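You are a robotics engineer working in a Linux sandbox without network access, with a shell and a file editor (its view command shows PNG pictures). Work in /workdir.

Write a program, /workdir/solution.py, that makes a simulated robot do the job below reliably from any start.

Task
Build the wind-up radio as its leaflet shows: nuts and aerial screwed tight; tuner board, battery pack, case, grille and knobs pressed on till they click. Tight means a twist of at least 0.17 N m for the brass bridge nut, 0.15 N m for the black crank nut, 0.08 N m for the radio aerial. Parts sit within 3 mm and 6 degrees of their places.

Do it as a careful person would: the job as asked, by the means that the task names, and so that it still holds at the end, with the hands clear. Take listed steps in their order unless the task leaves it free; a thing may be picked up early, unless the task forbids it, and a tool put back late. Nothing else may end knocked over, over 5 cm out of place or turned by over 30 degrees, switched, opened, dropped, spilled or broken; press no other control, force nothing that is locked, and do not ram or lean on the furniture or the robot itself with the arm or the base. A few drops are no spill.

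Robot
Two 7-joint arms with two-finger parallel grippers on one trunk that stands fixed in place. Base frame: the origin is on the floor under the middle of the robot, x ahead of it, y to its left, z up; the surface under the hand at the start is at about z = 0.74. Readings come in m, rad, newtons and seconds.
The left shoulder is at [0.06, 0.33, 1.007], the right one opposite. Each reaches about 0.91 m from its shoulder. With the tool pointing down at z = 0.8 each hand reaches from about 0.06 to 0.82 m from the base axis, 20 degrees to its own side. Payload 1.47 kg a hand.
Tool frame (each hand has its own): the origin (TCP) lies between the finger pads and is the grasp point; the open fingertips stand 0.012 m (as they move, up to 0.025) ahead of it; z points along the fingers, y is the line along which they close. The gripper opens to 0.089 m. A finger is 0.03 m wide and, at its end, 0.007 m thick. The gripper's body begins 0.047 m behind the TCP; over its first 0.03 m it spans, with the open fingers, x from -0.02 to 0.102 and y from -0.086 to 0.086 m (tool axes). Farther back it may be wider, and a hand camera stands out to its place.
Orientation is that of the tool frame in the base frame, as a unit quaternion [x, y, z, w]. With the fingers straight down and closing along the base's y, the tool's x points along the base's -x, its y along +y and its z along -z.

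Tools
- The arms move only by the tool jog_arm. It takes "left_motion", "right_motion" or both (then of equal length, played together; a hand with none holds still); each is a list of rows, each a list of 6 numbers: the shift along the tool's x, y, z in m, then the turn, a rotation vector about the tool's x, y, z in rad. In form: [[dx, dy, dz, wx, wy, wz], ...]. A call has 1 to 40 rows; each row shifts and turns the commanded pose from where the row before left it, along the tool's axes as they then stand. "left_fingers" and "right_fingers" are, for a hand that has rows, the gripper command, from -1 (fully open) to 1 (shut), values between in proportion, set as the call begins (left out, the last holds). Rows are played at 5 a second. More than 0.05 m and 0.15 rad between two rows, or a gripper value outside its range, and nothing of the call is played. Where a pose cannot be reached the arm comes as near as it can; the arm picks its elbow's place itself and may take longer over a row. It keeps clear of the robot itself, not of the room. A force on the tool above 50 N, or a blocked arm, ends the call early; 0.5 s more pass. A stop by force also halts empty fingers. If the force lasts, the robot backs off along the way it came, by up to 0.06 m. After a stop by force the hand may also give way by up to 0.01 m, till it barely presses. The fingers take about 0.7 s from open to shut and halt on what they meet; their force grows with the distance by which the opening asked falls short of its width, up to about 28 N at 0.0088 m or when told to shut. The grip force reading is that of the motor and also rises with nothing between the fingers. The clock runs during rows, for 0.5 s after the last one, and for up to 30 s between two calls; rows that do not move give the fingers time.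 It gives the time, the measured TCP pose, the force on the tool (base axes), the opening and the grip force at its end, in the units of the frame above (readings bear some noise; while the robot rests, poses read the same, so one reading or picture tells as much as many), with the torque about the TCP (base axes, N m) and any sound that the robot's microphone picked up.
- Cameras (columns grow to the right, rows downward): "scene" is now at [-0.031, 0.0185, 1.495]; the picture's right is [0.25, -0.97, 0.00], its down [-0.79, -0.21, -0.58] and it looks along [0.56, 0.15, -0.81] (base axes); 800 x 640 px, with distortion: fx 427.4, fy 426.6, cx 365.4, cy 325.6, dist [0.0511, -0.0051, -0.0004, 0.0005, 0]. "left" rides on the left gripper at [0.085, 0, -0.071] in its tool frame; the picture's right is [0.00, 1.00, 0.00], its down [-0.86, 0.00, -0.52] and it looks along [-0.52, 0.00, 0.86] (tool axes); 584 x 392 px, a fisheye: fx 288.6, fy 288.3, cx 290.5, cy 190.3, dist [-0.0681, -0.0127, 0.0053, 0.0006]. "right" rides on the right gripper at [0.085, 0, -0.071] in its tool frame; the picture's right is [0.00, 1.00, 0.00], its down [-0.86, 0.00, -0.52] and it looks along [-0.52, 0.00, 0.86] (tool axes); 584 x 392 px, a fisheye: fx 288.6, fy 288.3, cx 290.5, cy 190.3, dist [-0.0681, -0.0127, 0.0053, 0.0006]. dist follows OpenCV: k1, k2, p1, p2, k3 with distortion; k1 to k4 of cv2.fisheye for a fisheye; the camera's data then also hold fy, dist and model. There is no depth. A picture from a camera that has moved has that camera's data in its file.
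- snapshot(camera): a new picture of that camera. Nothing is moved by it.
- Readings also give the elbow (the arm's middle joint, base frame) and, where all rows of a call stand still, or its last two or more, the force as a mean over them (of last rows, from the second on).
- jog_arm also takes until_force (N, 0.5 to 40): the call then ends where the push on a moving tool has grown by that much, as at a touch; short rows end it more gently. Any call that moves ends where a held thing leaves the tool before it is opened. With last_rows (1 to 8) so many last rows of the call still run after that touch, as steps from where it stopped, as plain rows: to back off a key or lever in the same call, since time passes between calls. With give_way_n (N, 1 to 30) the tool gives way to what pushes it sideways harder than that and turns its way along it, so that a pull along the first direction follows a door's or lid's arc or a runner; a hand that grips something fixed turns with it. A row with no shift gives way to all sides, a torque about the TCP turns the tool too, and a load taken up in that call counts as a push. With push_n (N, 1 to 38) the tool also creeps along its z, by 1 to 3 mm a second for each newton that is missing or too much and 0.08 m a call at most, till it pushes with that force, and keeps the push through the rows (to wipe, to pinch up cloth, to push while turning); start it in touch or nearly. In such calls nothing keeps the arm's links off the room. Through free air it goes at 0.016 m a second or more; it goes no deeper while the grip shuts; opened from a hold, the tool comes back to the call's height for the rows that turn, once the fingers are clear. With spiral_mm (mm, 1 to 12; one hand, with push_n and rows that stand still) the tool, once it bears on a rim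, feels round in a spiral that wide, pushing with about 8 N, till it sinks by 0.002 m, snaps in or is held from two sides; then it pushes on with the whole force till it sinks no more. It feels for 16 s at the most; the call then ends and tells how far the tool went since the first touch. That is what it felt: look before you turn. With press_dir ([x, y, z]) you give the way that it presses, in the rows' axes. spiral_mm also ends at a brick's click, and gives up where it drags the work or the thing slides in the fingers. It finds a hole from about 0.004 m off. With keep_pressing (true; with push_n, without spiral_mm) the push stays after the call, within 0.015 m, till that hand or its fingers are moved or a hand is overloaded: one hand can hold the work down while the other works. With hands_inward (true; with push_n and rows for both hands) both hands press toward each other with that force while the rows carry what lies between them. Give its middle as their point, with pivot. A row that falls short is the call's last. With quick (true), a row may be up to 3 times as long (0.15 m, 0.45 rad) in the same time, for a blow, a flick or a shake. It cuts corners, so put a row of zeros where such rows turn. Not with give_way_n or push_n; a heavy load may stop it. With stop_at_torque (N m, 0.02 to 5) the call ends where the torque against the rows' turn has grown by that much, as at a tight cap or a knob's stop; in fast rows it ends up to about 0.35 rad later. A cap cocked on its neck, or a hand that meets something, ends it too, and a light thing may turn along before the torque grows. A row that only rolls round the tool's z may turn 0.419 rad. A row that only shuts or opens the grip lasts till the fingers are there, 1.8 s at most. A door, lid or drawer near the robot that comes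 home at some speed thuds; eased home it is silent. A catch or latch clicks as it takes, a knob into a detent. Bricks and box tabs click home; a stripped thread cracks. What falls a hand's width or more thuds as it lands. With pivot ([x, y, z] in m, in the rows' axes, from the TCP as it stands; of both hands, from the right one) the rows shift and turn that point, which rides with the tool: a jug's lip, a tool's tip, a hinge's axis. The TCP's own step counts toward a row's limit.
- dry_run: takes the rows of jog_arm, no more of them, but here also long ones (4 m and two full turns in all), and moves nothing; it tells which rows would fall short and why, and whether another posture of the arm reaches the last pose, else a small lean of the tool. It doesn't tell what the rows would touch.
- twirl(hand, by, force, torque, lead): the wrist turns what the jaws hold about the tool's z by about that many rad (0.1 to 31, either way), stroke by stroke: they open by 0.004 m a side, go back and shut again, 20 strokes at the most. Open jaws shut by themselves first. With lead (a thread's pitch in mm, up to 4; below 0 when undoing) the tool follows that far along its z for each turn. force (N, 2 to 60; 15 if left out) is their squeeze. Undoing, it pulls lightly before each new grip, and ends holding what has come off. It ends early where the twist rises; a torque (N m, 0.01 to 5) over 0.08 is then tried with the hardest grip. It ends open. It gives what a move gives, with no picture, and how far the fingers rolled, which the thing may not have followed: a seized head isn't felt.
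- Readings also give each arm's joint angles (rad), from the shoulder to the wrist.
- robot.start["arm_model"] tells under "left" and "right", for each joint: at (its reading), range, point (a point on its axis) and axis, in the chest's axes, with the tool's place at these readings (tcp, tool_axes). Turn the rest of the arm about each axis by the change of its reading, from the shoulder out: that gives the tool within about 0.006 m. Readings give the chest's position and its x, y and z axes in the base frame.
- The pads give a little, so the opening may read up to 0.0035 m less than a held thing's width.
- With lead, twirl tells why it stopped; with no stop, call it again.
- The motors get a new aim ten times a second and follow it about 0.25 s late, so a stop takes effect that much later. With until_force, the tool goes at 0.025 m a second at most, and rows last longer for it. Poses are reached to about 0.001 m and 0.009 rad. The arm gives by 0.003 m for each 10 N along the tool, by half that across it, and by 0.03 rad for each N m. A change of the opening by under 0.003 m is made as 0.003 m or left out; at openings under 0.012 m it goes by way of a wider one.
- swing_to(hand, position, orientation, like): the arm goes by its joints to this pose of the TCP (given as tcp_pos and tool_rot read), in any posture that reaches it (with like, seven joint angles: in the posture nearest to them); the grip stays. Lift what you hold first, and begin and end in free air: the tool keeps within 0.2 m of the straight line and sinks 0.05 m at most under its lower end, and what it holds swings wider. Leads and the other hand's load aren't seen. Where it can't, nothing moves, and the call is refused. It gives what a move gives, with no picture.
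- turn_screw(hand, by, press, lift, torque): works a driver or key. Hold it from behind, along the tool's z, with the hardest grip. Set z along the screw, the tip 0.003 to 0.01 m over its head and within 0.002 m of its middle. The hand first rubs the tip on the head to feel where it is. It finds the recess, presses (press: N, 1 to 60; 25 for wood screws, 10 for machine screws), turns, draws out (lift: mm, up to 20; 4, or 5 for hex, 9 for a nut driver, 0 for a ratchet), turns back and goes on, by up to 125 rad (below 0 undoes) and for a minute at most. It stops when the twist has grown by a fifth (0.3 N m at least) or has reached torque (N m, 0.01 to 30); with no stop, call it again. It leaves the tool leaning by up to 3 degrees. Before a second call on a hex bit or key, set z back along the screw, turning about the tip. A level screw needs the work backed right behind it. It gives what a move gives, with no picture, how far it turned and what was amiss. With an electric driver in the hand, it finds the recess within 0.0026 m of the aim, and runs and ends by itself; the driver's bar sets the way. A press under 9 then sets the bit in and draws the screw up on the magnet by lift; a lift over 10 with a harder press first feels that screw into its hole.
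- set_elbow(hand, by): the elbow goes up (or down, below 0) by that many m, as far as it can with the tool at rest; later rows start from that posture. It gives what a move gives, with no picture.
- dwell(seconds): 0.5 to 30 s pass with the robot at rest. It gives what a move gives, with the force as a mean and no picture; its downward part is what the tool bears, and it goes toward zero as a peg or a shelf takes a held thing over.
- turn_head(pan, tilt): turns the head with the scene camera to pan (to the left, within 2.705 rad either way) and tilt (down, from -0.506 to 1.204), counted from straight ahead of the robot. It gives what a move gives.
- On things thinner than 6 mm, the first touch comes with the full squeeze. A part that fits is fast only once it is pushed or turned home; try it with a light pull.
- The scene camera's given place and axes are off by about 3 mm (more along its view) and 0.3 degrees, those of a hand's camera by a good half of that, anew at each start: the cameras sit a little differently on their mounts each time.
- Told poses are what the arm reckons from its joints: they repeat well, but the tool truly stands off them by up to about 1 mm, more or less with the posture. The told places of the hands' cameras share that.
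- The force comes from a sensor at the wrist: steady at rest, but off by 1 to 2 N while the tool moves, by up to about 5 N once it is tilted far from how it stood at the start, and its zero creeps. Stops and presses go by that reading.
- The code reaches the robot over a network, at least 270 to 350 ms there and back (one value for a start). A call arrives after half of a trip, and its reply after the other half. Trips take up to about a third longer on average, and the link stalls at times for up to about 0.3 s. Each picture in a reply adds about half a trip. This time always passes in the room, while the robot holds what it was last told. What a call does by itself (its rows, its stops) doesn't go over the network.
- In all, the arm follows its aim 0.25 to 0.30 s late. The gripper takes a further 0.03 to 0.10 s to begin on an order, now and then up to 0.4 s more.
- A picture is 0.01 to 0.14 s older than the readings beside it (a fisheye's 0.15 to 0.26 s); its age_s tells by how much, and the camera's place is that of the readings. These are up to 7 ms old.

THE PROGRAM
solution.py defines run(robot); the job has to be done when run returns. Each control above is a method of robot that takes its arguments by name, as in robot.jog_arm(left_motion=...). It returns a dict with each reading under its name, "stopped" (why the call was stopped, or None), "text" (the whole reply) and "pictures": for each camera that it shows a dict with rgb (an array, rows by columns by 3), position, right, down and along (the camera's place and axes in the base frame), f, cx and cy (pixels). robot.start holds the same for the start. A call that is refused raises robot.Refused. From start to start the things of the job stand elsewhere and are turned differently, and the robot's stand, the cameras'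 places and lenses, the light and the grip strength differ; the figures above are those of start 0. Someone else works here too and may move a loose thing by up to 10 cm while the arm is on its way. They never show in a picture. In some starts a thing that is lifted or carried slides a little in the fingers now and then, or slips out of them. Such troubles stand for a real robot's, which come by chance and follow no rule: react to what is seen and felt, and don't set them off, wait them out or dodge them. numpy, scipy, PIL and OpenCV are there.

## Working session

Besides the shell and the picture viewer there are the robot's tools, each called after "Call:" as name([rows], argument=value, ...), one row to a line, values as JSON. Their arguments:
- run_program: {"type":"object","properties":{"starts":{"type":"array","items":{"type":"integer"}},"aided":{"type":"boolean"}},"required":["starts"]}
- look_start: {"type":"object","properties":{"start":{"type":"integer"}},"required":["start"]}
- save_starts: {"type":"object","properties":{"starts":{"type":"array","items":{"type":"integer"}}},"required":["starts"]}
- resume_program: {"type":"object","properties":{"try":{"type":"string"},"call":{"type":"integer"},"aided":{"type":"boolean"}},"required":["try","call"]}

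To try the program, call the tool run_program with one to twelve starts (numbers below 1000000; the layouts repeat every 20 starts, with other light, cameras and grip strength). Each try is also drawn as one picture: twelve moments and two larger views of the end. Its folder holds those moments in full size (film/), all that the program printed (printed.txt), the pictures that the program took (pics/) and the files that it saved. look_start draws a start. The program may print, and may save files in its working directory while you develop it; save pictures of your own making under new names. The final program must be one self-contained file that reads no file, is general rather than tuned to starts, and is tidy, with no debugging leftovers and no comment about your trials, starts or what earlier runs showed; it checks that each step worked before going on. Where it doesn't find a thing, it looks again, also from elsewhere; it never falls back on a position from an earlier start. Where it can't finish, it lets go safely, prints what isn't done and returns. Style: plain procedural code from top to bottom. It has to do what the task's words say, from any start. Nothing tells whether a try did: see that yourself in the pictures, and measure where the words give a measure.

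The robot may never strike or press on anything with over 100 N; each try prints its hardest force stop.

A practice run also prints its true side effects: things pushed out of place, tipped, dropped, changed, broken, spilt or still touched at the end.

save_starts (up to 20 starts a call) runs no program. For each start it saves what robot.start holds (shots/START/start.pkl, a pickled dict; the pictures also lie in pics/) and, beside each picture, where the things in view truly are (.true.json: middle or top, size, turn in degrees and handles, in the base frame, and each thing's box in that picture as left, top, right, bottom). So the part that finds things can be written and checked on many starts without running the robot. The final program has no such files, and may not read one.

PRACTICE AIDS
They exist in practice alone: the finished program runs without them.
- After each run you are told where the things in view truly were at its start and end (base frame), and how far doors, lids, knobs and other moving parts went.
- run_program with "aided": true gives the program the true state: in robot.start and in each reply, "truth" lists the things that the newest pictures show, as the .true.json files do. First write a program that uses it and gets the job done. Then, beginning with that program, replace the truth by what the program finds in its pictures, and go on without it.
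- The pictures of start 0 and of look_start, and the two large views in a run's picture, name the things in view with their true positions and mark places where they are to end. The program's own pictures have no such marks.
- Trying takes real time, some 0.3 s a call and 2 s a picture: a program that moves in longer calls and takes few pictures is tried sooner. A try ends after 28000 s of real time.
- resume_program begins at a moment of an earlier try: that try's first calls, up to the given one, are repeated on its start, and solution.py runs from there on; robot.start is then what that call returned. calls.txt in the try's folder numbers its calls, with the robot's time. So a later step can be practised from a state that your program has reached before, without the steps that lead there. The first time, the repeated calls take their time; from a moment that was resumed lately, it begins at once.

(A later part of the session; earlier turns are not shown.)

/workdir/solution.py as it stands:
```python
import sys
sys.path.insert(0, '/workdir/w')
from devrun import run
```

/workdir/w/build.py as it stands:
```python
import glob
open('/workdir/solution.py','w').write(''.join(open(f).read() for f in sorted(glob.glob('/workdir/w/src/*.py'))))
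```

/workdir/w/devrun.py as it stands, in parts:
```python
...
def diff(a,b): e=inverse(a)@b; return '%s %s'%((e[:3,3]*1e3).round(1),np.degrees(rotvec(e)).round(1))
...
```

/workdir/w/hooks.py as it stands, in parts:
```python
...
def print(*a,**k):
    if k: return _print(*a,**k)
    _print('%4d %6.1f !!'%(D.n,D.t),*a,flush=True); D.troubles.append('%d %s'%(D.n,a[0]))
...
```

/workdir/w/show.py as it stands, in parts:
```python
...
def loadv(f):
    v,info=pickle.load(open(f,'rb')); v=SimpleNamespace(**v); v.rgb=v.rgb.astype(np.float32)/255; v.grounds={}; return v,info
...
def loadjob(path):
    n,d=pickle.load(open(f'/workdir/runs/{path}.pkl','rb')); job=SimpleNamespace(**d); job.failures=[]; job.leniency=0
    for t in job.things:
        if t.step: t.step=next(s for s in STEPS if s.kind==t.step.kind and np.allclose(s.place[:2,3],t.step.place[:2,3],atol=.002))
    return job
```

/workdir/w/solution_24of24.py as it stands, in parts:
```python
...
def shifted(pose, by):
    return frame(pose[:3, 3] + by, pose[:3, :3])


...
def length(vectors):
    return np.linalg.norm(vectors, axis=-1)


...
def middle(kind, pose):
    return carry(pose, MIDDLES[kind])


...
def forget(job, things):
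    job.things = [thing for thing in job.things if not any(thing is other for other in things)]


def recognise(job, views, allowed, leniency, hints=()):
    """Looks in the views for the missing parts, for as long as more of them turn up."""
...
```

```bash
cd /workdir; cp w/solution_24of24.py solution.py; for d in runs/042_start*; do echo == $d; f=$(find $d -name log.txt); sed -n '/DROP/,$p' $f | grep -E "DROP|!!|plan |====|find_radio|recognised" | cut -c1-170; done
```

```text
== runs/042_start321
 214  395.6 DROP case [-78. -27. 166.]
 216  398.2 !! case: the case slipped out of the fingers
 227  415.1 recognised case[495. 126. 809.] tilt19 c2.2 s0.66?; cream gear[650.  16. 757.] tilt0 c2.0 s0.61?; knob[330.  76. 748.] tilt0 c2.2 s0.78?; tuner[380. 175. 749.
 227  415.1 plan case[495. 126. 809.] tilt19 c2.2 s0.66 left cost 8.6  w20 th0 tip[ 0. 16. 66.] pick -4 put 0 tilt0 [0.54 0.33] 4s
 245  472.4 !! case: the case had fallen and may have knocked the speaker, which is set in again
 245  472.4 find_radio
 273  515.7 recognised speaker[485. 118. 776.] tilt0 c0.0 s0.67?; missing []
 273  515.7 plan speaker[485. 118. 776.] tilt0 c0.0 s0.67 left cost 1.0  w56 th0 tip[ 0.  0. 36.] pick 0 2s
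 296  552.3 plan case[540. 330. 779.] tilt0 c2.2 s0.50 left cost 1.2  w20 th0 tip[ 0. 16. 64.] pick 0 0s
 316  587.8 ==== end case True 214s
== runs/042_start323
 107  223.0 DROP case [ 66.   8. 166.]
 109  225.9 !! case: the case slipped out of the fingers
 120  245.3 recognised case[585. 195. 807.] tilt24 c2.2 s0.77?; tuner[480. 240. 749.] tilt109 c1.9 s0.67?; battery[496. 104. 747.] tilt90 c2.1 s0.78?; knob[485. 166. 748.
 129  286.1 recognised case[585. 195. 807.] tilt24 c2.2 s0.74?; tuner[480. 240. 749.] tilt109 c1.5 s0.67?; battery[495. 106. 747.] tilt90 c2.2 s0.69?; knob[484. 167. 748.
 129  286.1 plan case[585. 195. 807.] tilt24 c2.2 s0.74 left cost 9.3  w20 th0 tip[ 0. 16. 64.] pick 0 put 0 tilt0 [0.58 0.44] 4s
 147  346.6 !! case: the case had fallen and may have knocked the speaker, which is set in again
 147  346.6 find_radio
 175  397.3 recognised speaker[684.  93. 776.] tilt0 c0.9 s0.72?; missing []
 175  397.3 plan speaker[684.  93. 776.] tilt0 c0.9 s0.72 left cost 1.1  w56 th0 tip[ 0.  0. 36.] pick 0 2s
 194  426.1 plan case[580. 440. 779.] tilt0 c2.2 s0.45 left cost 1.4  w20 th0 tip[ 0. 16. 66.] pick 0 0s
 217  467.1 ==== end case True 266s
== runs/042_start325
 145  264.6 DROP case [ 91.   0. 146.]
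 147  267.1 !! case: the case slipped out of the fingers
 158  286.1 recognised case[592. 174. 792.] tilt6 c2.2 s0.59?; knob[493. 284. 748.] tilt0 c2.2 s0.69?; knob[696. 317. 748.] tilt0 c0.9 s0.51?; missing []
 158  286.1 plan case[592. 174. 792.] tilt6 c2.2 s0.59 left cost 8.3  w20 th0 tip[ 0. 16. 64.] pick 5 put 0 tilt0 [0.58 0.45] 1s
 176  319.4 !! case: the case had fallen and may have knocked the speaker, which is set in again
 176  319.4 find_radio
 204  365.3 recognised missing ['speaker']
 214  383.9 recognised missing ['speaker']
 242  434.2 recognised speaker[554.   8. 776.] tilt0 c0.8 s0.52?; missing []
 242  434.2 recognised missing []
 260  471.1 recognised knob[697. 316. 748.] tilt0 c2.0 s0.58?; missing []
 278  496.8 recognised speaker[554.   7. 775.] tilt0 c0.9 s0.52?; missing []
 278  496.8 plan speaker[554.   7. 775.] tilt0 c0.9 s0.52 right cost 1.0  w56 th0 tip[ 0.  0. 36.] pick 0 2s
 304  536.9 plan case[580. 450. 779.] tilt0 c1.9 s0.43 left cost 0.5  w20 th0 tip[ 0. 16. 64.] pick 0 0s
 325  573.5 ==== end case True 337s
== runs/042_start327
 107  223.7 DROP case [-18.   1. 166.]
 109  226.5 !! case: the case slipped out of the fingers
 120  241.7 recognised case[463. 288. 813.] tilt18 c2.2 s0.69?; red gear[617. 151. 757.] tilt0 c1.5 s0.54?; brass nut[360. 336. 747.] tilt0 c1.2 s0.65?; spacer[601. 249. 
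 120  241.7 plan case[463. 288. 813.] tilt18 c2.2 s0.69 left cost 8.8  w20 th0 tip[ 0. 16. 64.] pick 0 put 0 tilt0 [0.54 0.54] 1s
 138  289.4 !! case: the case had fallen and may have knocked the speaker, which is set in again
 138  289.4 find_radio
 166  333.0 recognised speaker[461. 336. 776.] tilt0 c0.8 s0.70?; missing []
 166  333.0 plan speaker[461. 336. 776.] tilt0 c0.8 s0.70 left cost 1.0  w56 th0 tip[ 0.  0. 36.] pick 0 2s
 187  366.6 plan case[540. 540. 779.] tilt0 c2.1 s0.47 left cost 1.0  w20 th0 tip[ 0. 16. 64.] pick 0 0s
 210  404.9 ==== end case True 204s
== runs/042_start329
  96  191.2 DROP case [ -3.  -3. 166.]
  98  194.0 !! case: the case slipped out of the fingers
 109  212.4 recognised case[446. 121. 792.] tilt0 c2.2 s0.67?; cream gear[620.  73. 757.] tilt0 c2.3 s0.58?; battery[315. 129. 747.] tilt90 c2.3 s0.66?; spacer[290.  75. 
 109  212.4 plan case[446. 121. 792.] tilt0 c2.2 s0.67 left cost 8.0  w20 th0 tip[ 0. 16. 66.] pick 0 put 0 tilt0 [0.56 0.33] 4s
 127  259.1 !! case: the case had fallen and may have knocked the speaker, which is set in again
 127  259.1 find_radio
 155  304.7 recognised speaker[411. 190. 776.] tilt0 c0.7 s0.72?; missing []
 155  304.7 plan speaker[411. 190. 776.] tilt0 c0.7 s0.72 left cost 1.0  w56 th0 tip[ 0.  0. 36.] pick 0 2s
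 179  339.8 plan case[560. 330. 779.] tilt0 c2.1 s0.51 left cost 1.4  w20 th0 tip[ 0. 16. 66.] pick 0 0s
 202  376.5 ==== end case True 209s
== runs/042_start333
 203  381.6 DROP case [-40.  17. 166.]
 205  384.1 !! case: the case slipped out of the fingers
 216  401.5 recognised case[584. 152. 827.] tilt13 c2.2 s0.57?; battery[403. 230. 747.] tilt90 c2.1 s0.55?; missing []
 216  401.5 plan case[584. 152. 827.] tilt13 c2.2 s0.57 left cost 8.3  w20 th0 tip[ 0. 16. 66.] pick 11 put 0 tilt0 [0.58 0.41] 2s
 234  439.6 !! case: the case had fallen and may have knocked the speaker, which is set in again
 234  439.6 find_radio
 263  483.1 recognised speaker[511. 156. 776.] tilt0 c0.5 s0.59?; missing []
 263  483.1 plan speaker[511. 156. 776.] tilt0 c0.5 s0.59 left cost 1.0  w56 th0 tip[ 0.  0. 36.] pick 0 2s
 285  518.3 plan case[580. 410. 779.] tilt0 c2.0 s0.55 left cost 1.1  w20 th0 tip[ 0. 16. 64.] pick 0 0s
 308  555.5 ==== end case True 198s
```

```bash
cd /workdir/w; cat t84.py; sed -n 228,407p src/d_find.py; grep -l "recognised.* case\[" ../runs/03[0-8]_*/log.txt ../runs/02*/log.txt 2>/dev/null | wc -l; nproc
```

```text
from show import *
ims=[]
for a in sys.argv[1:]:
    s,n=a.split(':'); run=f'041_start{s}'; job=loadjob(run+'/drop12'); t=job.held; job.held=None
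    pose=tool(job,t.hand)@t.in_hand; pose=raised(pose,TABLE-bottom('case',pose)); forget(job,[t])
    views=[loadv(f)[0] for f in sorted(glob.glob(f'../runs/{run}/v/{int(n):04d}_look*.pkl'))]
    place=middle('case',pose); t0=time.time(); k=len(job.things)
    recognise(job,views,job.open_ground&(length(GROUND-place[:2])<.06+RADII['case']),0,[('case',pose)])
    new=job.things[k:]; print(a,'%.0fs'%(time.time()-t0),[(x.kind,(middle(x.kind,x.pose)*1e3).round(),round(np.degrees(tilt(x.pose))),round(np.degrees(np.arctan2(x.pose[1,0],x.pose[0,0]))),round(x.colour,2),round(x.share,2)) for x in new])
    ims+=[draw(v,[(SHAPES[x.kind],x.pose) for x in new],size=500) for v in views[:3]]
    pickle.dump([(x.kind,x.pose) for x in new],open(f'case{s}.pkl','wb'))
tile(ims,3,f'a{sys.argv[1][:3]}.png')
    poses = np.tile(np.eye(4), (len(axes), 1, 1))
    poses[:, :3, :3] = axes
    poses[:, :3, 3] = places - axes @ MIDDLES[kind] - np.outer((axes[:, 2] @ hull.T).min(1), UP)
    return poses


def stands_flat(kind, others):
    """Whether a thing can be counted on to stand flat on the table. Once building has begun, the case may have fallen."""
    return kind in FURNISHINGS and not (kind == "case" and any(other.step for other in others))


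def search(kind, views, place, loose):
    """The few poses that suit the colours best for a thing that lies about here, by trial and selection."""
    random = np.random.default_rng(1)
    slim = np.ptp(HULLS[kind], axis=0).max() > 0.06
    rays = evidence(views, place + UP * min(RADII[kind], 0.03) * 0.6, (1.5 if slim else 1.3) * RADII[kind] + 6 * MM,
                    2000 if slim else 700)
    axes = attitudes(kind)
    places = place + axes @ MIDDLES[kind] * [1, 1, 0] * (kind == "tuner")
    for size, keep in zip((1, 0.8, 0.6, 0.45, 0.3, 0.2, 0.12), (32, 16, 10, 6, 4, 3, 3)):
        brood = (len(axes), max((150 if loose else 70) // len(axes), 3))
        scatter = size * random.normal(size=(6, *brood)) * (np.arange(brood[1]) > 0)
        scatter[[2, 3, 4]] *= loose * (size < 1) * (random.random(brood) < 0.5)
        moves = scatter[:3].transpose(1, 2, 0) * [0.25 * RADII[kind], 0.25 * RADII[kind], 6 * MM]
        turns = scatter[3:].transpose(1, 2, 0) * [0.3, 0.3, 0.25]
        axes = (rot(turns.reshape(-1, 3)).reshape(*brood, 3, 3) @ axes[:, None]).reshape(-1, 3, 3)
        places = (places[:, None] + moves).reshape(-1, 3)
        merit = merits(kind, poses_at(kind, axes, places), rays)[0].reshape(brood)
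        best = (merit.argmax(1) + np.arange(brood[0]) * brood[1])[np.argsort(-merit.max(1))[:keep]]
        axes, places = axes[best], places[best]
    return poses_at(kind, axes, places), merit.max()


def heights(things, margin=0):
    """How high each cell of the ground is built up."""
    top = np.full(GROUND.shape[:2], TABLE, np.float32)
    for thing in things:
        (left, right), (low, high) = cells(np.percentile(carry(thing.pose, HULLS[thing.kind]), [0, 100], axis=0))
        patch = np.s_[max(left - 1, 0):right + 2, max(low - 1, 0):high + 2]
        drop = cast_at(SHAPES[thing.kind], thing.pose, np.insert(GROUND[patch], 2, 1.5, -1), -UP)[0]
        top[patch] = np.maximum(top[patch], 1.5 - drop)
        points = carry(thing.pose, HULLS[thing.kind])
        np.maximum.at(top, cells(points), points[:, 2].astype(np.float32))
    return widened(top, margin)


def widened(field, margin):
    size = 2 * int(round(margin / CELL)) + 1
    return cv2.dilate(field, cv2.getStructuringElement(cv2.MORPH_ELLIPSE, (size, size)))


def settled(kind, pose, floors):
    """The pose tipped into the nearest ways of resting, each set on the nearest floor."""
    ups = rests(kind)[:, 2]
    if kind in ROUND:
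        ups = ups @ rot([0, 0, np.arctan2(pose[2, 1], pose[2, 0]) + np.pi]).T
    poses = []
    for up in ups[sorted({0, *np.argsort(-ups @ pose[2, :3])[:2]})]:
        axis = np.cross(pose[:3, :3] @ up, UP) + 1e-9 * pose[:3, 0] * [1, 1, 0]
        angle = np.arctan2(length(axis), up @ pose[2, :3])
        if angle < 1.2 or up[2] > 0.99:
            level = turned(pose, unit(axis) * angle, middle(kind, pose))
            poses.append(raised(level, min(np.subtract(floors, bottom(kind, level)), key=abs)))
    return poses


def screens_near(kind, pose, others):
    """The solids and poses of those other things that may hide part of this one."""
    return [(SHAPES[other.kind], other.pose) for other in others
            if length(middle(other.kind, other.pose) - middle(kind, pose)) < RADII[other.kind] + RADII[kind] + 0.05]


def propped(kind, pose, floor, screens):
    """Whether the thing touches another one above its floor, so that it may lean."""
    hull = carry(pose, HULLS[kind])
    hull = hull[hull[:, 2] > floor + 4 * MM]
    return any(clearance(solids, carry(inverse(at), hull)).min(initial=1) < 3 * MM for solids, at in screens)


def refine(kind, pose, views, others):
    """Fits a roughly known pose to the edges, and settles it on a floor where that fits as well.

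    Gives the thing, with its merit and the share of its edges that were found."""
    centre = middle(kind, pose)
    rays = evidence(views, centre, RADII[kind] + 5 * MM, 4000)
    views = sorted((view for view in views if in_picture(view, pixels(view, centre))),
                   key=lambda view: length(view.eye - centre))[:5]
    screens = screens_near(kind, pose, others)
    starts = [pose] + [turned(pose, np.pi * pose[:3, axis], centre) for axis in TWINS.get(kind, [])]
    if kind == "leaflet" or not views:
        tries = [(pose, 0.5 * bool(kind == "leaflet"), 1)]
    elif stands_flat(kind, others):
        tries = [(*fit(SHAPES[kind], start, views, FLAT, screens, reaches=(12, 8, 6, 4, 3, 2)), 1) for start in starts]
    else:
        tries, floors = [], floors_at(kind, centre, others)
        reaches = (24, 16, 12, 8) * (kind == "case") + (6, 4, 3, 2, 2)
        for start in starts:
            free, share = fit(SHAPES[kind], start, views, np.array([5 * MM] * 3 + [0.2] * 3), screens, reaches=reaches)
            if bottom(kind, free) > min(*floors, TABLE) - 4 * MM:
                tries.append((free, share, 1 if propped(kind, free, floors[0], screens) else 0.7))
            for level in settled(kind, free, floors):
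                tries.append((*fit(SHAPES[kind], level, views, FLAT, screens, reaches=(6, 4, 3, 2, 2)),
                              1.3 if tilt(level) < 0.01 else 1.15))
    poses, shares, bonus = map(np.array, zip(*tries))
    gain, area = merits(kind, poses, rays)
    merit = (gain + 5 * area * (shares - 0.35)) * bonus
    best = merit.argmax()
    return SimpleNamespace(kind=kind, pose=poses[best], merit=merit[best], share=shares[best],
                           colour=gain[best] / (area[best] + 1e-9), step=None, sure=False)


def floors_at(kind, place, others):
    """The heights on which a thing may rest about here: the table, the radio, or the rack's top, rails or holes.

    The tuner may also lie on its side with its board hanging over the table's edge."""
    for under in [other for base in ("case", "chassis", "rack") for other in others if other.kind == base]:
        _, _, _, _, top, *halves, _ = SHAPES[under.kind][0]
        if kind not in FURNISHINGS and (np.abs((place[:2] - under.pose[:2, 3]) @ under.pose[:2, :2]) < halves).all():
            steps = {"bridge": [0, 11.7], "speaker": [0, -9.3], "aerial": [0, -9.3]} if under.kind == "rack" else {}
            return under.pose[2, 3] + top + MM * np.array(steps.get(kind, [0]))
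    return [TABLE, TABLE - 12.3 * MM] if kind == "tuner" else [TABLE]


def offers(kind, views, places, others):
    """What the views offer as a thing of this kind at about these places."""
    trials = []
    for place in places:
        floors = floors_at(kind, place, others)
        for floor in floors if place[2] < floors[0] + 5 * MM else place[2:]:
            trials.append(search(kind, views, np.append(place[:2], floor), not stands_flat(kind, others)))
    least = max([merit for _, merit in trials] + [0]) / 8 - 2e-5
    return [refine(kind, poses[0], views, others) for poses, merit in trials if merit > least]


def colour(thing, views):
    """How well the colours speak for the thing, given what is already known to lie there."""
    gain, area = merits(thing.kind, thing.pose[None], evidence(views, middle(thing.kind, thing.pose), RADII[thing.kind], 3000))
    return gain[0] / (area[0] + 1e-9)


def overlap(thing, other):
    """Whether two things would be well inside each other. More is allowed among the built-in parts, which hide much.

    The case is hollow, so anything may be inside it."""
    if thing.kind == "case":
        return False
    if length(middle(thing.kind, thing.pose) - middle(other.kind, other.pose)) > RADII[thing.kind] + RADII[other.kind]:
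        return False
    depth = 2 * MM if other.step else MM
    for inner, outer in ((thing, other), (other, thing)):
        points = carry(inverse(outer.pose) @ inner.pose, np.vstack([MIDDLES[inner.kind], HULLS[inner.kind]]))
        inside = clearance(SHAPES[outer.kind], points) < -depth
        if inside[0] or inside.mean() > 0.06:
            return True
    return False


def identify(kinds, views, allowed, things, count, hints=(), margin=0.0):
    """Adds to the things those of these kinds that the views show. Where two claim one place, the better fit has it.

    hints are kinds and poses that are worth a try. Gives the kinds that are still missing."""
    kinds, odd = list(kinds), odd_places(views, allowed, count // 3) if count > 4 else []
    claims = [claim for kind in dict.fromkeys(kinds)
              for claim in offers(kind, views, [*likely_places(kind, views, allowed, things, count), *odd], things)]
    claims += [refine(kind, pose, views, things) for kind, pose in hints if kind in kinds]
    for claim in sorted(claims, key=lambda claim: -claim.merit):
        if (claim.kind in kinds and credible(claim, margin)
                and colour(claim, views) > min(claim.colour / 2, claim.colour) - 0.1
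                and not any(overlap(claim, other) for other in things if other.kind not in FURNISHINGS)):
            kinds.remove(claim.kind)
            things.append(claim)
            for view in views:
                paint(view, claim.kind, claim.pose)
    return kinds


def credible(thing, margin=0.0):
    """Whether enough of a thing's colours and edges were seen. Wood, steel and cream show few of either."""
    least = {"rack": 2.4, "aerial": 2.4, "dynamo": 2.6, "cream gear": 2.6}.get(thing.kind, 3.3)
    return thing.share > 0.2 and thing.colour + 5 * thing.share > least + margin
1
2
```

```bash
cd /workdir/w; cat > t86.py <<'E'
from show import *
rng=np.random.default_rng(0)
for s in sys.argv[1:]:
    run=f'042_start{s}'; job=loadjob(run+'/s12'); t=next(x for x in job.things if x.kind=='case'); true=t.pose
    fs=sorted(glob.glob(f'../runs/{run}/v/*_pick*.pkl')); first=[f for f in fs if loadv(f)[1]['kind']=='case']
    n=os.path.basename(first[0])[:4]; close=[f for f in first if os.path.basename(f)[:4]==n]; true=loadv(close[0])[1]['after']
    looks=sorted(glob.glob(f'../runs/{run}/v/*_look*.pkl')); n0=os.path.basename(looks[0])[:4]
    for name,files in (('close',close),('survey',[f for f in looks if os.path.basename(f)[:4]==n0])):
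        forget(job,[x for x in job.things if x.kind=='case']); views=[loadv(f)[0] for f in files]
        a=rng.uniform(0,6.3); old=shifted(true,[.08*np.cos(a),.08*np.sin(a),0]); place=middle('case',old); k=len(job.things); t0=time.time()
        recognise(job,views,job.open_ground&(length(GROUND-place[:2])<.06+RADII['case']),0,[('case',old)])
        print(s,name,len(views),'%.0fs'%(time.time()-t0),[(x.kind,diff(true,x.pose),round(x.colour,2),round(x.share,2)) for x in job.things[k:]],flush=True)
E
grep -n "^def diff\|^from\|^exec\|^import" show.py; sed -i 's/^rng=/def diff(a,b): e=inverse(a)@b; return "%s %s"%((e[:3,3]*1e3).round(1),np.degrees(rotvec(e)).round(1))\nrng=/' t86.py
(timeout 150 python3 t86.py 321 323 325 > o1.txt 2>&1 & timeout 150 python3 t86.py 327 329 333 > o2.txt 2>&1; wait); cat o1.txt o2.txt | cut -c1-200
```

```text
1:from lib import *
2:import fnmatch
321 close 1 2s [('case', '[ 0. -0.  0.] [-0. -0.  0.]', np.float32(2.14), np.float32(0.64))]
321 survey 8 5s [('case', '[ 0.4  0.4 -0.2] [-0. -0. -0.]', np.float32(2.2), np.float32(0.74))]
323 close 1 2s [('case', '[-0.1  0.   0.1] [-0. -0. -0.]', np.float32(1.88), np.float32(0.54))]
323 survey 8 4s [('case', '[-0.4  0.9 -0.2] [-0.  -0.  -0.1]', np.float32(2.18), np.float32(0.71))]
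325 close 1 2s [('case', '[0.1 0.  0. ] [-0.  -0.1  0. ]', np.float32(1.9), np.float32(0.62))]
325 survey 8 4s [('case', '[ 0.3 -0.6  0.1] [-0.  -0.1 -0.3]', np.float32(2.18), np.float32(0.73))]
327 close 1 2s [('case', '[0.  0.  0.2] [ 0.  0. -0.]', np.float32(2.11), np.float32(0.63))]
327 survey 8 5s [('case', '[-1.4 -0.7 -0.3] [0. 0. 0.]', np.float32(2.19), np.float32(0.77))]
329 close 1 2s [('case', '[-0.  0. -0.] [ 0.  0. -0.]', np.float32(2.15), np.float32(0.69))]
329 survey 8 5s [('case', '[ 0.2 -0.4 -0. ] [0. 0. 0.]', np.float32(2.16), np.float32(0.72))]
333 close 1 2s [('case', '[ 0.1  0.  -0. ] [-0. -0. -0.]', np.float32(2.08), np.float32(0.64))]
333 survey 8 5s [('case', '[-0.2 -0.2  0. ] [-0.  -0.  -0.2]', np.float32(2.18), np.float32(0.69))]
```

```bash
cd /workdir; python3 w/build.py; awk 'length>128' solution.py | wc -l; python3 -m pyflakes solution.py 2>&1 | head; python3 -c "import ast;ast.parse(open('solution.py').read());print('ok')"; grep -nE "open\(|pickle|truth|/workdir|sleep" solution.py | grep -v "def \|open_" | head; wc -l solution.py; cp solution.py w/solution_042.py; cp -r w/src w/src_042; head -30 solution.py
```

```text
0
python3.13: No module named pyflakes
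ok
2325 solution.py
"""Builds the wind-up radio of the leaflet.

Every part is known as a few simple solids. The hand cameras find the parts by colour and fit the solids to their
edges. A part that lies badly is laid down afresh until it can be taken the way it goes in; it is then set over its
place by sight, put in by feel, and looked at again before the next one is begun.
"""
import functools
import itertools
import re
from types import SimpleNamespace

import cv2
import numpy as np
from scipy.ndimage import maximum_filter1d
from scipy.spatial.transform import Rotation

MM = 0.001
TABLE = 0.74
UP = np.array([0.0, 0.0, 1.0])

# ---------------------------------------------------------------------------------------------------- the things

# How each stuff looks beside the table top, from lit to shaded, all in hundredths: a shade's share, its brightness,
# redness and blueness (see shades), and how much its brightness and its hue vary.
COLOURS = {
    "table": [(70, 12, 0, 0, 5, 1), (17, 1, 1, -1, 7, 2), (9, -14, 3, -3, 10, 2),
              (4, -38, 4, -6, 14, 2), (1, -77, 6, -14, 18, 3)],
    "room": [(10, -40, 25, 6, 14, 6), (15, -41, -17, -1, 15, 3), (22, -70, 45, -4, 15, 5),
             (15, -71, -5, 13, 31, 3), (12, -129, 11, -6, 38, 17), (26, -199, 2, -1, 6, 4)],
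    "wood": [(33, 12, 6, -10, 8, 2), (53, -3, 9, -13, 9, 2), (14, -51, 14, -21, 21, 4)],
```

Call:
run_program(starts=[400,401,402,403,404,405,406,407,408,409])

```text
start 400: the program ran to its end; ended at 1709 s after 939 calls; force stops 0; side effects: none; picture: runs/043_start400/film.png
truly, at the start (base frame, m): radio chassis middle [0.462, 0.219, 0.796], turned -180.0 degrees; spring drum middle [0.7, -0.037, 0.78], turned 18.0 degrees; cream gear middle [0.571, -0.083, 0.771], turned -51.0 degrees; red gear middle [0.354, 0.005, 0.757], turned -114.0 degrees; small dynamo middle [0.509, -0.235, 0.754], turned -30.0 degrees; white spacer middle [0.343, 0.087, 0.757], turned -56.0 degrees; white spacer middle [0.313, 0.223, 0.757], turned 104.0 degrees; blue gear bridge middle [0.492, -0.026, 0.769], turned -90.0 degrees; small loudspeaker middle [0.585, -0.257, 0.764], turned 93.0 degrees; yellow crank middle [0.299, 0.294, 0.755], turned 99.0 degrees; brass bridge nut middle [0.326, 0.098, 0.747], turned -147.0 degrees; brass bridge nut middle [0.635, 0.172, 0.747], turned -55.0 degrees; tuner board middle [0.626, 0.379, 0.749], turned -77.0 degrees; green battery pack middle [0.399, 0.518, 0.747], turned -66.0 degrees; teal radio case middle [0.62, 0.628, 0.779], turned 51.0 degrees; speaker grille middle [0.298, 0.52, 0.747], turned -63.0 degrees
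truly, at the end (base frame, m): radio chassis middle [0.461, 0.22, 0.796], turned 180.0 degrees; spring drum middle [0.512, 0.185, 0.792], turned 18.0 degrees; yellow crank middle [0.489, 0.185, 0.847], turned 178.0 degrees; teal radio case middle [0.461, 0.22, 0.791], turned -180.0 degrees; speaker grille middle [0.529, 0.255, 0.822], turned -60.0 degrees; black crank nut middle [0.511, 0.185, 0.849], turned -162.0 degrees; radio aerial middle [0.363, 0.175, 0.869], turned -93.0 degrees; orange radio knob middle [0.464, 0.251, 0.824], turned 149.0 degrees; orange radio knob middle [0.418, 0.251, 0.824], turned 57.0 degrees
The radio is built.

start 401: the program ran to its end; ended at 1723 s after 978 calls; force stops 0; side effects: none; picture: runs/043_start401/film.png
truly, at the start (base frame, m): radio chassis middle [0.52, 0.05, 0.796], turned -90.0 degrees; spring drum middle [0.683, -0.384, 0.78], turned -126.0 degrees; cream gear middle [0.65, 0.015, 0.757], turned -48.0 degrees; red gear middle [0.658, -0.204, 0.753], turned -84.0 degrees; small dynamo middle [0.67, -0.089, 0.756], turned -49.0 degrees; white spacer middle [0.569, -0.183, 0.771], turned -22.0 degrees; white spacer middle [0.493, -0.387, 0.771], turned 156.0 degrees; blue gear bridge middle [0.481, -0.267, 0.769], turned -86.0 degrees; small loudspeaker middle [0.358, -0.326, 0.764], turned 5.0 degrees; yellow crank middle [0.386, -0.001, 0.755], turned -100.0 degrees; brass bridge nut middle [0.338, -0.242, 0.747], turned 74.0 degrees; brass bridge nut middle [0.454, -0.111, 0.747], turned 24.0 degrees; tuner board middle [0.38, 0.174, 0.749], turned -116.0 degrees; green battery pack middle [0.301, 0.175, 0.747], turned 83.0 degrees; teal radio case middle [0.465, 0.309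, 0.779], turned 1.0 degrees; speaker grille middle [0.408, 0.462, 0.747], turned 133.0 degrees
truly, at the end (base frame, m): radio chassis middle [0.517, 0.048, 0.796], turned -90.0 degrees; yellow crank middle [0.552, 0.076, 0.847], turned -93.0 degrees; teal radio case middle [0.517, 0.048, 0.791], turned -91.0 degrees; speaker grille middle [0.483, 0.116, 0.822], turned 81.0 degrees; black crank nut middle [0.552, 0.098, 0.849], turned 165.0 degrees; radio aerial middle [0.561, -0.05, 0.869], turned -54.0 degrees; orange radio knob middle [0.486, 0.051, 0.824], turned -116.0 degrees; orange radio knob middle [0.486, 0.005, 0.824], turned -21.0 degrees
drum: the drum isn't where it was
tuner: the tuner slipped out of the fingers
The radio is built.

start 402: the program ran to its end; ended at 1710 s after 931 calls; force stops 0; side effects: none; picture: runs/043_start402/film.png
truly, at the start (base frame, m): radio chassis middle [0.52, 0.2, 0.796], turned -90.0 degrees; spring drum middle [0.386, -0.054, 0.78], turned -103.0 degrees; cream gear middle [0.614, -0.134, 0.771], turned 2.0 degrees; red gear middle [0.439, 0.031, 0.757], turned 160.0 degrees; small dynamo middle [0.675, -0.279, 0.754], turned 178.0 degrees; white spacer middle [0.321, 0.164, 0.757], turned 49.0 degrees; white spacer middle [0.403, 0.125, 0.757], turned -122.0 degrees; blue gear bridge middle [0.533, -0.083, 0.769], turned -88.0 degrees; small loudspeaker middle [0.413, -0.189, 0.764], turned 21.0 degrees; yellow crank middle [0.377, 0.027, 0.755], turned 93.0 degrees; brass bridge nut middle [0.322, 0.039, 0.747], turned -15.0 degrees; brass bridge nut middle [0.668, 0.12, 0.747], turned -127.0 degrees; tuner board middle [0.379, 0.316, 0.749], turned 44.0 degrees; green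 battery pack middle [0.669, 0.246, 0.747], turned 7.0 degrees; teal radio case middle [0.572, 0.521, 0.779], turned -91.0 degrees; speaker grille middle [0.394, 0.59, 0.747], turned -169.0 degrees
truly, at the end (base frame, m): radio chassis middle [0.518, 0.2, 0.796], turned -90.0 degrees; spring drum middle [0.553, 0.249, 0.792], turned -66.0 degrees; yellow crank middle [0.553, 0.227, 0.847], turned -93.0 degrees; teal radio case middle [0.518, 0.2, 0.791], turned -90.0 degrees; speaker grille middle [0.483, 0.268, 0.822], turned -172.0 degrees; black crank nut middle [0.553, 0.25, 0.849], turned -135.0 degrees; radio aerial middle [0.563, 0.102, 0.869], turned -90.0 degrees; orange radio knob middle [0.487, 0.157, 0.824], turned -43.0 degrees; orange radio knob middle [0.487, 0.203, 0.824], turned 130.0 degrees
dynamo: the dynamo isn't where it was
The radio is built.

start 403: the program ran to its end; ended at 1456 s after 793 calls; force stops 0; side effects: none; picture: runs/043_start403/film.png
truly, at the start (base frame, m): radio chassis middle [0.65, 0.162, 0.796], turned 88.0 degrees; spring drum middle [0.591, -0.329, 0.78], turned -39.0 degrees; cream gear middle [0.445, -0.127, 0.757], turned -83.0 degrees; red gear middle [0.726, -0.009, 0.757], turned 161.0 degrees; small dynamo middle [0.734, -0.104, 0.756], turned 167.0 degrees; white spacer middle [0.404, 0.07, 0.757], turned 10.0 degrees; white spacer middle [0.418, -0.051, 0.757], turned 35.0 degrees; blue gear bridge middle [0.534, -0.125, 0.769], turned -91.0 degrees; small loudspeaker middle [0.414, -0.209, 0.764], turned 149.0 degrees; yellow crank middle [0.456, 0.017, 0.755], turned 81.0 degrees; brass bridge nut middle [0.386, -0.007, 0.747], turned 9.0 degrees; brass bridge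 nut middle [0.521, 0.042, 0.747], turned -55.0 degrees; tuner board middle [0.481, 0.24, 0.749], turned 6.0 degrees; green battery pack middle [0.501, 0.104, 0.747], turned 28.0 degrees; teal radio case middle [0.621, 0.474, 0.779], turned -170.0 degrees; speaker grille middle [0.433, 0.534, 0.747], turned 127.0 degrees
truly, at the end (base frame, m): radio chassis middle [0.651, 0.162, 0.796], turned 88.0 degrees; spring drum middle [0.614, 0.114, 0.792], turned -32.0 degrees; yellow crank middle [0.615, 0.136, 0.847], turned 86.0 degrees; teal radio case middle [0.651, 0.162, 0.791], turned 88.0 degrees; speaker grille middle [0.683, 0.093, 0.822], turned 129.0 degrees; black crank nut middle [0.614, 0.114, 0.849], turned 88.0 degrees; radio aerial middle [0.61, 0.262, 0.869], turned -165.0 degrees; orange radio knob middle [0.683, 0.204, 0.824], turned -30.0 degrees; orange radio knob middle [0.682, 0.158, 0.824], turned 53.0 degrees
The radio is built.

start 404: the program ran to its end; ended at 1627 s after 887 calls; force stops 0; side effects: none; picture: runs/043_start404/film.png
truly, at the start (base frame, m): radio chassis middle [0.629, 0.166, 0.796], turned 178.0 degrees; spring drum middle [0.473, -0.105, 0.78], turned 129.0 degrees; cream gear middle [0.46, -0.324, 0.757], turned 108.0 degrees; red gear middle [0.645, -0.021, 0.757], turned 109.0 degrees; small dynamo middle [0.457, -0.017, 0.756], turned 5.0 degrees; white spacer middle [0.673, -0.073, 0.747], turned 168.0 degrees; white spacer middle [0.717, -0.081, 0.757], turned -80.0 degrees; blue gear bridge middle [0.566, -0.198, 0.769], turned -90.0 degrees; small loudspeaker middle [0.568, -0.016, 0.764], turned -69.0 degrees; yellow crank middle [0.463, 0.053, 0.755], turned 90.0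 degrees; brass bridge nut middle [0.762, 0.039, 0.747], turned -14.0 degrees; brass bridge nut middle [0.451, -0.231, 0.747], turned -162.0 degrees; tuner board middle [0.352, 0.14, 0.745], turned 85.0 degrees; green battery pack middle [0.382, -0.094, 0.747], turned -162.0 degrees; teal radio case middle [0.617, 0.454, 0.779], turned -179.0 degrees; speaker grille middle [0.39, 0.329, 0.747], turned 104.0 degrees
truly, at the end (base frame, m): radio chassis middle [0.629, 0.168, 0.796], turned 177.0 degrees; spring drum middle [0.677, 0.131, 0.792], turned 133.0 degrees; yellow crank middle [0.655, 0.132, 0.847], turned 176.0 degrees; teal radio case middle [0.629, 0.168, 0.791], turned 178.0 degrees; speaker grille middle [0.698, 0.2, 0.822], turned 115.0 degrees; black crank nut middle [0.677, 0.131, 0.849], turned -32.0 degrees; radio aerial middle [0.529, 0.127, 0.869], turned -83.0 degrees; orange radio knob middle [0.633, 0.199, 0.824], turned 95.0 degrees; orange radio knob middle [0.587, 0.201, 0.824], turned 138.0 degrees
speaker: the speaker slipped out of the fingers
case: the case slipped out of the fingers
The radio is built.

start 405: the program ran to its end; ended at 1684 s after 795 calls; force stops 0; side effects: none; picture: runs/043_start405/film.png
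truly, at the start (base frame, m): radio chassis middle [0.554, 0.083, 0.796], turned 62.0 degrees; spring drum middle [0.713, -0.234, 0.78], turned -155.0 degrees; cream gear middle [0.454, -0.387, 0.757], turned -112.0 degrees; red gear middle [0.537, -0.433, 0.757], turned -99.0 degrees; small dynamo middle [0.56, -0.167, 0.77], turned 146.0 degrees; white spacer middle [0.397, -0.311, 0.757], turned 30.0 degrees; white spacer middle [0.399, -0.217, 0.757], turned -160.0 degrees; blue gear bridge middle [0.468, -0.227, 0.769], turned -86.0 degrees; small loudspeaker middle [0.72, -0.386, 0.764], turned -146.0 degrees; yellow crank middle [0.357, -0.044, 0.755], turned -67.0 degrees; brass bridge nut middle [0.381, 0.061, 0.747], turned -124.0 degrees; brass bridge nut middle [0.351, -0.343, 0.747], turned -74.0 degrees; tuner board middle [0.33, 0.153, 0.749], turned -165.0 degrees; green battery pack middle [0.375, 0.256, 0.747], turned 147.0 degrees; teal radio case middle [0.685, 0.424, 0.779], turned -178.0 degrees; speaker grille middle [0.492, 0.358, 0.747], turned -29.0 degrees
truly, at the end (base frame, m): radio chassis middle [0.554, 0.083, 0.796], turned 62.0 degrees; spring drum middle [0.713, -0.234, 0.78], turned -155.0 degrees; cream gear middle [0.454, -0.387, 0.757], turned -112.0 degrees; red gear middle [0.537, -0.433, 0.757], turned -99.0 degrees; white spacer middle [0.397, -0.311, 0.757], turned 30.0 degrees; white spacer middle [0.399, -0.217, 0.757], turned -160.0 degrees; blue gear bridge middle [0.468, -0.227, 0.769], turned -86.0 degrees; small loudspeaker middle [0.72, -0.386, 0.764], turned -146.0 degrees; yellow crank middle [0.357, -0.044, 0.755], turned -67.0 degrees; brass bridge nut middle [0.381, 0.061, 0.747], turned -124.0 degrees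; brass bridge nut middle [0.351, -0.343, 0.747], turned -74.0 degrees; tuner board middle [0.33, 0.153, 0.749], turned -165.0 degrees; green battery pack middle [0.375, 0.256, 0.747], turned 147.0 degrees; teal radio case middle [0.685, 0.424, 0.779], turned -178.0 degrees; speaker grille middle [0.492, 0.358, 0.747], turned -29.0 degrees; black crank nut middle [0.406, -0.161, 0.749], turned -42.0 degrees
dynamo: the dynamo slipped out of the fingers
dynamo: the dynamo lay where it couldn't be taken, and was pushed aside
dynamo: no way was found to take the dynamo or to push it clear
dynamo: the dynamo isn't where it was
dynamo: the dynamo isn't where it was
dynamo: no way was found to take the dynamo or to push it clear
dynamo: no way was found to take the dynamo or to push it clear
dynamo: no way was found to take the dynamo or to push it clear
dynamo: no way was found to take the dynamo or to push it clear
dynamo: no way was found to take the dynamo or to push it clear
dynamo: no way was found to take the dynamo or to push it clear
dynamo: the fingers didn't close on the dynamo as they should
Not done: dynamo, drum, cream gear, red gear, spacer, spacer, bridge, brass nut, brass nut, battery, tuner, speaker, case, knob, knob, grille, crank, aerial, black nut

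start 406: the program ran to its end; ended at 1460 s after 797 calls; force stops 0; side effects: none; picture: runs/043_start406/film.png
truly, at the start (base frame, m): radio chassis middle [0.513, 0.057, 0.796], turned 38.0 degrees; spring drum middle [0.581, -0.211, 0.794], turned 76.0 degrees; cream gear middle [0.332, -0.264, 0.757], turned -4.0 degrees; red gear middle [0.39, -0.139, 0.755], turned -86.0 degrees; small dynamo middle [0.387, -0.298, 0.756], turned -139.0 degrees; white spacer middle [0.32, -0.186, 0.757], turned -54.0 degrees; white spacer middle [0.269, -0.078, 0.757], turned -144.0 degrees; blue gear bridge middle [0.442, -0.226, 0.769], turned -90.0 degrees; small loudspeaker middle [0.58, -0.46, 0.764], turned 110.0 degrees; yellow crank middle [0.303, 0.25, 0.755], turned 11.0 degrees; brass bridge nut middle [0.365, -0.153, 0.747], turned -93.0 degrees; brass bridge nut middle [0.339, -0.088, 0.747], turned -22.0 degrees; tuner board middle [0.313, 0.099, 0.771], turned -95.0 degrees; green battery pack middle [0.306, -0.024, 0.747], turned 80.0 degrees; teal radio case middle [0.544, 0.324, 0.779], turned 3.0 degrees; speaker grille middle [0.323, 0.476, 0.747], turned 71.0 degrees
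truly, at the end (base frame, m): radio chassis middle [0.511, 0.057, 0.796], turned 38.0 degrees; spring drum middle [0.45, 0.054, 0.792], turned 77.0 degrees; yellow crank middle [0.468, 0.067, 0.847], turned 37.0 degrees; teal radio case middle [0.511, 0.057, 0.791], turned 38.0 degrees; speaker grille middle [0.479, -0.013, 0.822], turned 72.0 degrees; black crank nut middle [0.45, 0.053, 0.849], turned 37.0 degrees; radio aerial middle [0.56, 0.153, 0.869], turned -62.0 degrees; orange radio knob middle [0.564, 0.059, 0.824], turned -106.0 degrees; orange radio knob middle [0.528, 0.031, 0.824], turned 60.0 degrees
tuner: the tuner isn't where it was
The radio is built.

start 407: the program ran to its end; ended at 1682 s after 934 calls; force stops 0; side effects: none; picture: runs/043_start407/film.png
truly, at the start (base frame, m): radio chassis middle [0.489, 0.265, 0.796], turned -95.0 degrees; spring drum middle [0.385, 0.079, 0.78], turned -170.0 degrees; cream gear middle [0.557, -0.24, 0.757], turned 76.0 degrees; red gear middle [0.617, 0.15, 0.757], turned -18.0 degrees; small dynamo middle [0.506, -0.173, 0.77], turned -47.0 degrees; white spacer middle [0.602, 0.248, 0.757], turned -87.0 degrees; white spacer middle [0.506, -0.095, 0.771], turned -175.0 degrees; blue gear bridge middle [0.461, -0.056, 0.769], turned -95.0 degrees; small loudspeaker middle [0.35, -0.168, 0.764], turned 26.0 degrees; yellow crank middle [0.342, -0.032, 0.755], turned -143.0 degrees; brass bridge nut middle [0.253, 0.1, 0.747], turned -30.0 degrees; brass bridge nut middle [0.361, 0.337, 0.747], turned 56.0 degrees; tuner board middle [0.272, 0.23, 0.749], turned -142.0 degrees; green battery pack middle [0.58, 0.091, 0.747], turned 174.0 degrees; teal radio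 case middle [0.623, 0.59, 0.779], turned -76.0 degrees; speaker grille middle [0.321, 0.583, 0.747], turned -7.0 degrees
truly, at the end (base frame, m): radio chassis middle [0.487, 0.265, 0.796], turned -96.0 degrees; spring drum middle [0.527, 0.311, 0.792], turned -170.0 degrees; yellow crank middle [0.524, 0.289, 0.847], turned -97.0 degrees; teal radio case middle [0.487, 0.265, 0.791], turned -96.0 degrees; speaker grille middle [0.459, 0.336, 0.822], turned -2.0 degrees; black crank nut middle [0.527, 0.311, 0.849], turned -95.0 degrees; radio aerial middle [0.522, 0.163, 0.869], turned -10.0 degrees; orange radio knob middle [0.452, 0.225, 0.824], turned 108.0 degrees; orange radio knob middle [0.457, 0.271, 0.824], turned -134.0 degrees
red gear: the red gear isn't where it was
The radio is built.

start 408: the program ran to its end; ended at 1581 s after 852 calls; force stops 0; side effects: none; picture: runs/043_start408/film.png
truly, at the start (base frame, m): radio chassis middle [0.57, 0.2, 0.796], turned -90.0 degrees; spring drum middle [0.669, -0.289, 0.78], turned -153.0 degrees; cream gear middle [0.725, -0.103, 0.756], turned 13.0 degrees; red gear middle [0.486, 0.021, 0.757], turned -154.0 degrees; small dynamo middle [0.449, -0.058, 0.756], turned -157.0 degrees; white spacer middle [0.613, -0.097, 0.771], turned 9.0 degrees; white spacer middle [0.659, -0.065, 0.771], turned 70.0 degrees; blue gear bridge middle [0.542, -0.076, 0.769], turned -90.0 degrees; small loudspeaker middle [0.435, -0.251, 0.764], turned 138.0 degrees; yellow crank middle [0.412, 0.411, 0.755], turned 4.0 degrees; brass bridge nut middle [0.43, 0.164, 0.747], turned -75.0 degrees; brass bridge nut middle [0.359, 0.017, 0.747], turned 11.0 degrees; tuner board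 middle [0.697, 0.089, 0.749], turned -45.0 degrees; green battery pack middle [0.542, 0.376, 0.747], turned 29.0 degrees; teal radio case middle [0.772, 0.538, 0.779], turned 138.0 degrees; speaker grille middle [0.472, 0.587, 0.747], turned -62.0 degrees
truly, at the end (base frame, m): radio chassis middle [0.569, 0.2, 0.796], turned -90.0 degrees; spring drum middle [0.603, 0.251, 0.792], turned -135.0 degrees; yellow crank middle [0.603, 0.229, 0.847], turned -91.0 degrees; teal radio case middle [0.569, 0.2, 0.791], turned -90.0 degrees; speaker grille middle [0.534, 0.268, 0.822], turned -56.0 degrees; black crank nut middle [0.604, 0.251, 0.849], turned -165.0 degrees; radio aerial middle [0.615, 0.103, 0.869], turned -94.0 degrees; orange radio knob middle [0.538, 0.157, 0.824], turned 21.0 degrees; orange radio knob middle [0.538, 0.203, 0.824], turned 35.0 degrees
drum: the hand found no way
The radio is built.

start 409: the program ran to its end; ended at 2304 s after 1143 calls; force stops 0; side effects: none; picture: runs/043_start409/film.png
truly, at the start (base frame, m): radio chassis middle [0.446, 0.121, 0.796], turned -90.0 degrees; spring drum middle [0.595, -0.029, 0.78], turned -115.0 degrees; cream gear middle [0.621, 0.072, 0.757], turned -2.0 degrees; red gear middle [0.307, -0.166, 0.757], turned 157.0 degrees; small dynamo middle [0.661, -0.289, 0.756], turned 173.0 degrees; white spacer middle [0.554, 0.168, 0.757], turned -26.0 degrees; white spacer middle [0.29, 0.075, 0.757], turned -57.0 degrees; blue gear bridge middle [0.442, -0.176, 0.769], turned -90.0 degrees; small loudspeaker middle [0.689, -0.203, 0.764], turned -38.0 degrees; yellow crank middle [0.289, -0.295, 0.755], turned -46.0 degrees; brass bridge nut middle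 [0.373, -0.276, 0.747], turned -11.0 degrees; brass bridge nut middle [0.327, -0.061, 0.747], turned 96.0 degrees; tuner board middle [0.351, 0.309, 0.749], turned 82.0 degrees; green battery pack middle [0.315, 0.129, 0.747], turned -92.0 degrees; teal radio case middle [0.533, 0.387, 0.779], turned -92.0 degrees; speaker grille middle [0.298, 0.442, 0.747], turned 104.0 degrees
truly, at the end (base frame, m): radio chassis middle [0.445, 0.121, 0.796], turned -91.0 degrees; spring drum middle [0.481, 0.171, 0.792], turned -119.0 degrees; yellow crank middle [0.48, 0.149, 0.847], turned -92.0 degrees; teal radio case middle [0.445, 0.121, 0.791], turned -90.0 degrees; speaker grille middle [0.411, 0.189, 0.822], turned 9.0 degrees; black crank nut middle [0.481, 0.171, 0.849], turned 8.0 degrees; radio aerial middle [0.489, 0.023, 0.869], turned -82.0 degrees; orange radio knob middle [0.414, 0.124, 0.824], turned 2.0 degrees; orange radio knob middle [0.414, 0.078, 0.824], turned 118.0 degrees
cream gear: the cream gear isn't where it was
bridge: the bridge slipped out of the fingers
grille: the grille slipped out of the fingers
The radio is built.
```

```bash
cd /workdir; cat w/t82.py | head -30; timeout 100 python3 w/t82.py 043 | tail -12; ls w/inside_043.png; ls runs/043_start405 runs/043_start405/film; ls runs/043_start405/pics | wc -l; sed -n 1,60p runs/043_start405/calls.txt | cut -c1-110 | grep -v "snapshot\|dry_run" | tail -30
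```

```text
import glob,sys,numpy as np,cv2
from PIL import Image,ImageDraw
tiles=[]
for d in sorted(glob.glob(f'/workdir/runs/{sys.argv[1]}_start*')):
    fs=sorted([f for f in glob.glob(d+'/pics/*') if f.endswith(('.png','.jpg'))],key=lambda f:int(f.split('/')[-1].split('_')[0]))
    best=None
    for f in fs[::-1]:
        im=cv2.imread(f); hsv=cv2.cvtColor(im,cv2.COLOR_BGR2HSV)
        blue=((hsv[...,0]>100)&(hsv[...,0]<125)&(hsv[...,1]>130)&(hsv[...,2]>40)).sum()
        teal=((hsv[...,0]>80)&(hsv[...,0]<98)&(hsv[...,1]>110)&(hsv[...,2]>40)).sum()
        if blue>900 and teal<3000: best=f; break
    im=Image.open(best).convert('RGB').crop((70,0,514,330)); ImageDraw.Draw(im).text((3,3),d[-3:]+' '+best.split('/')[-1],fill=(255,255,0)); tiles.append(im)
W=Image.new('RGB',(444*4,330*3))
for i,t in enumerate(tiles): W.paste(t,(i%4*444,i//4*330))
W.point(lambda v:int(255*(v/255)**.75)).save(f'inside_{sys.argv[1]}.png')
runs/043_start405:
calls.txt
film
film.png
pics
printed.txt
solution.py

runs/043_start405/film:
00_0s.png
01_37s.png
02_117s.png
03_175s.png
04_280s.png
05_395s.png
06_601s.png
07_843s.png
08_1038s.png
09_1217s.png
10_1511s.png
11_1684s.png
324
17 33.8 s swing_to
18 37.5 s swing_to
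19 39.2 s swing_to
20 40.5 s dwell
22 45.4 s swing_to
23 46.8 s dwell
25 49.7 s swing_to
26 51.1 s dwell
28 53.9 s swing_to
29 55.3 s dwell
31 87.4 s jog_arm
32 90.3 s swing_to
34 93.5 s jog_arm
35 94.9 s dwell
37 96.8 s jog_arm
38 99.1 s jog_arm
39 100.4 s jog_arm
40 101.9 s jog_arm
42 104.4 s jog_arm
43 106.5 s jog_arm
45 109.6 s jog_arm
46 111.0 s dwell
48 113.1 s jog_arm
49 116.9 s swing_to
51 119.0 s jog_arm
52 120.4 s dwell
54 122.4 s jog_arm
55 127.7 s swing_to
57 129.8 s jog_arm
58 131.2 s dwellls: cannot access 'w/inside_043.png': No such file or directory
```

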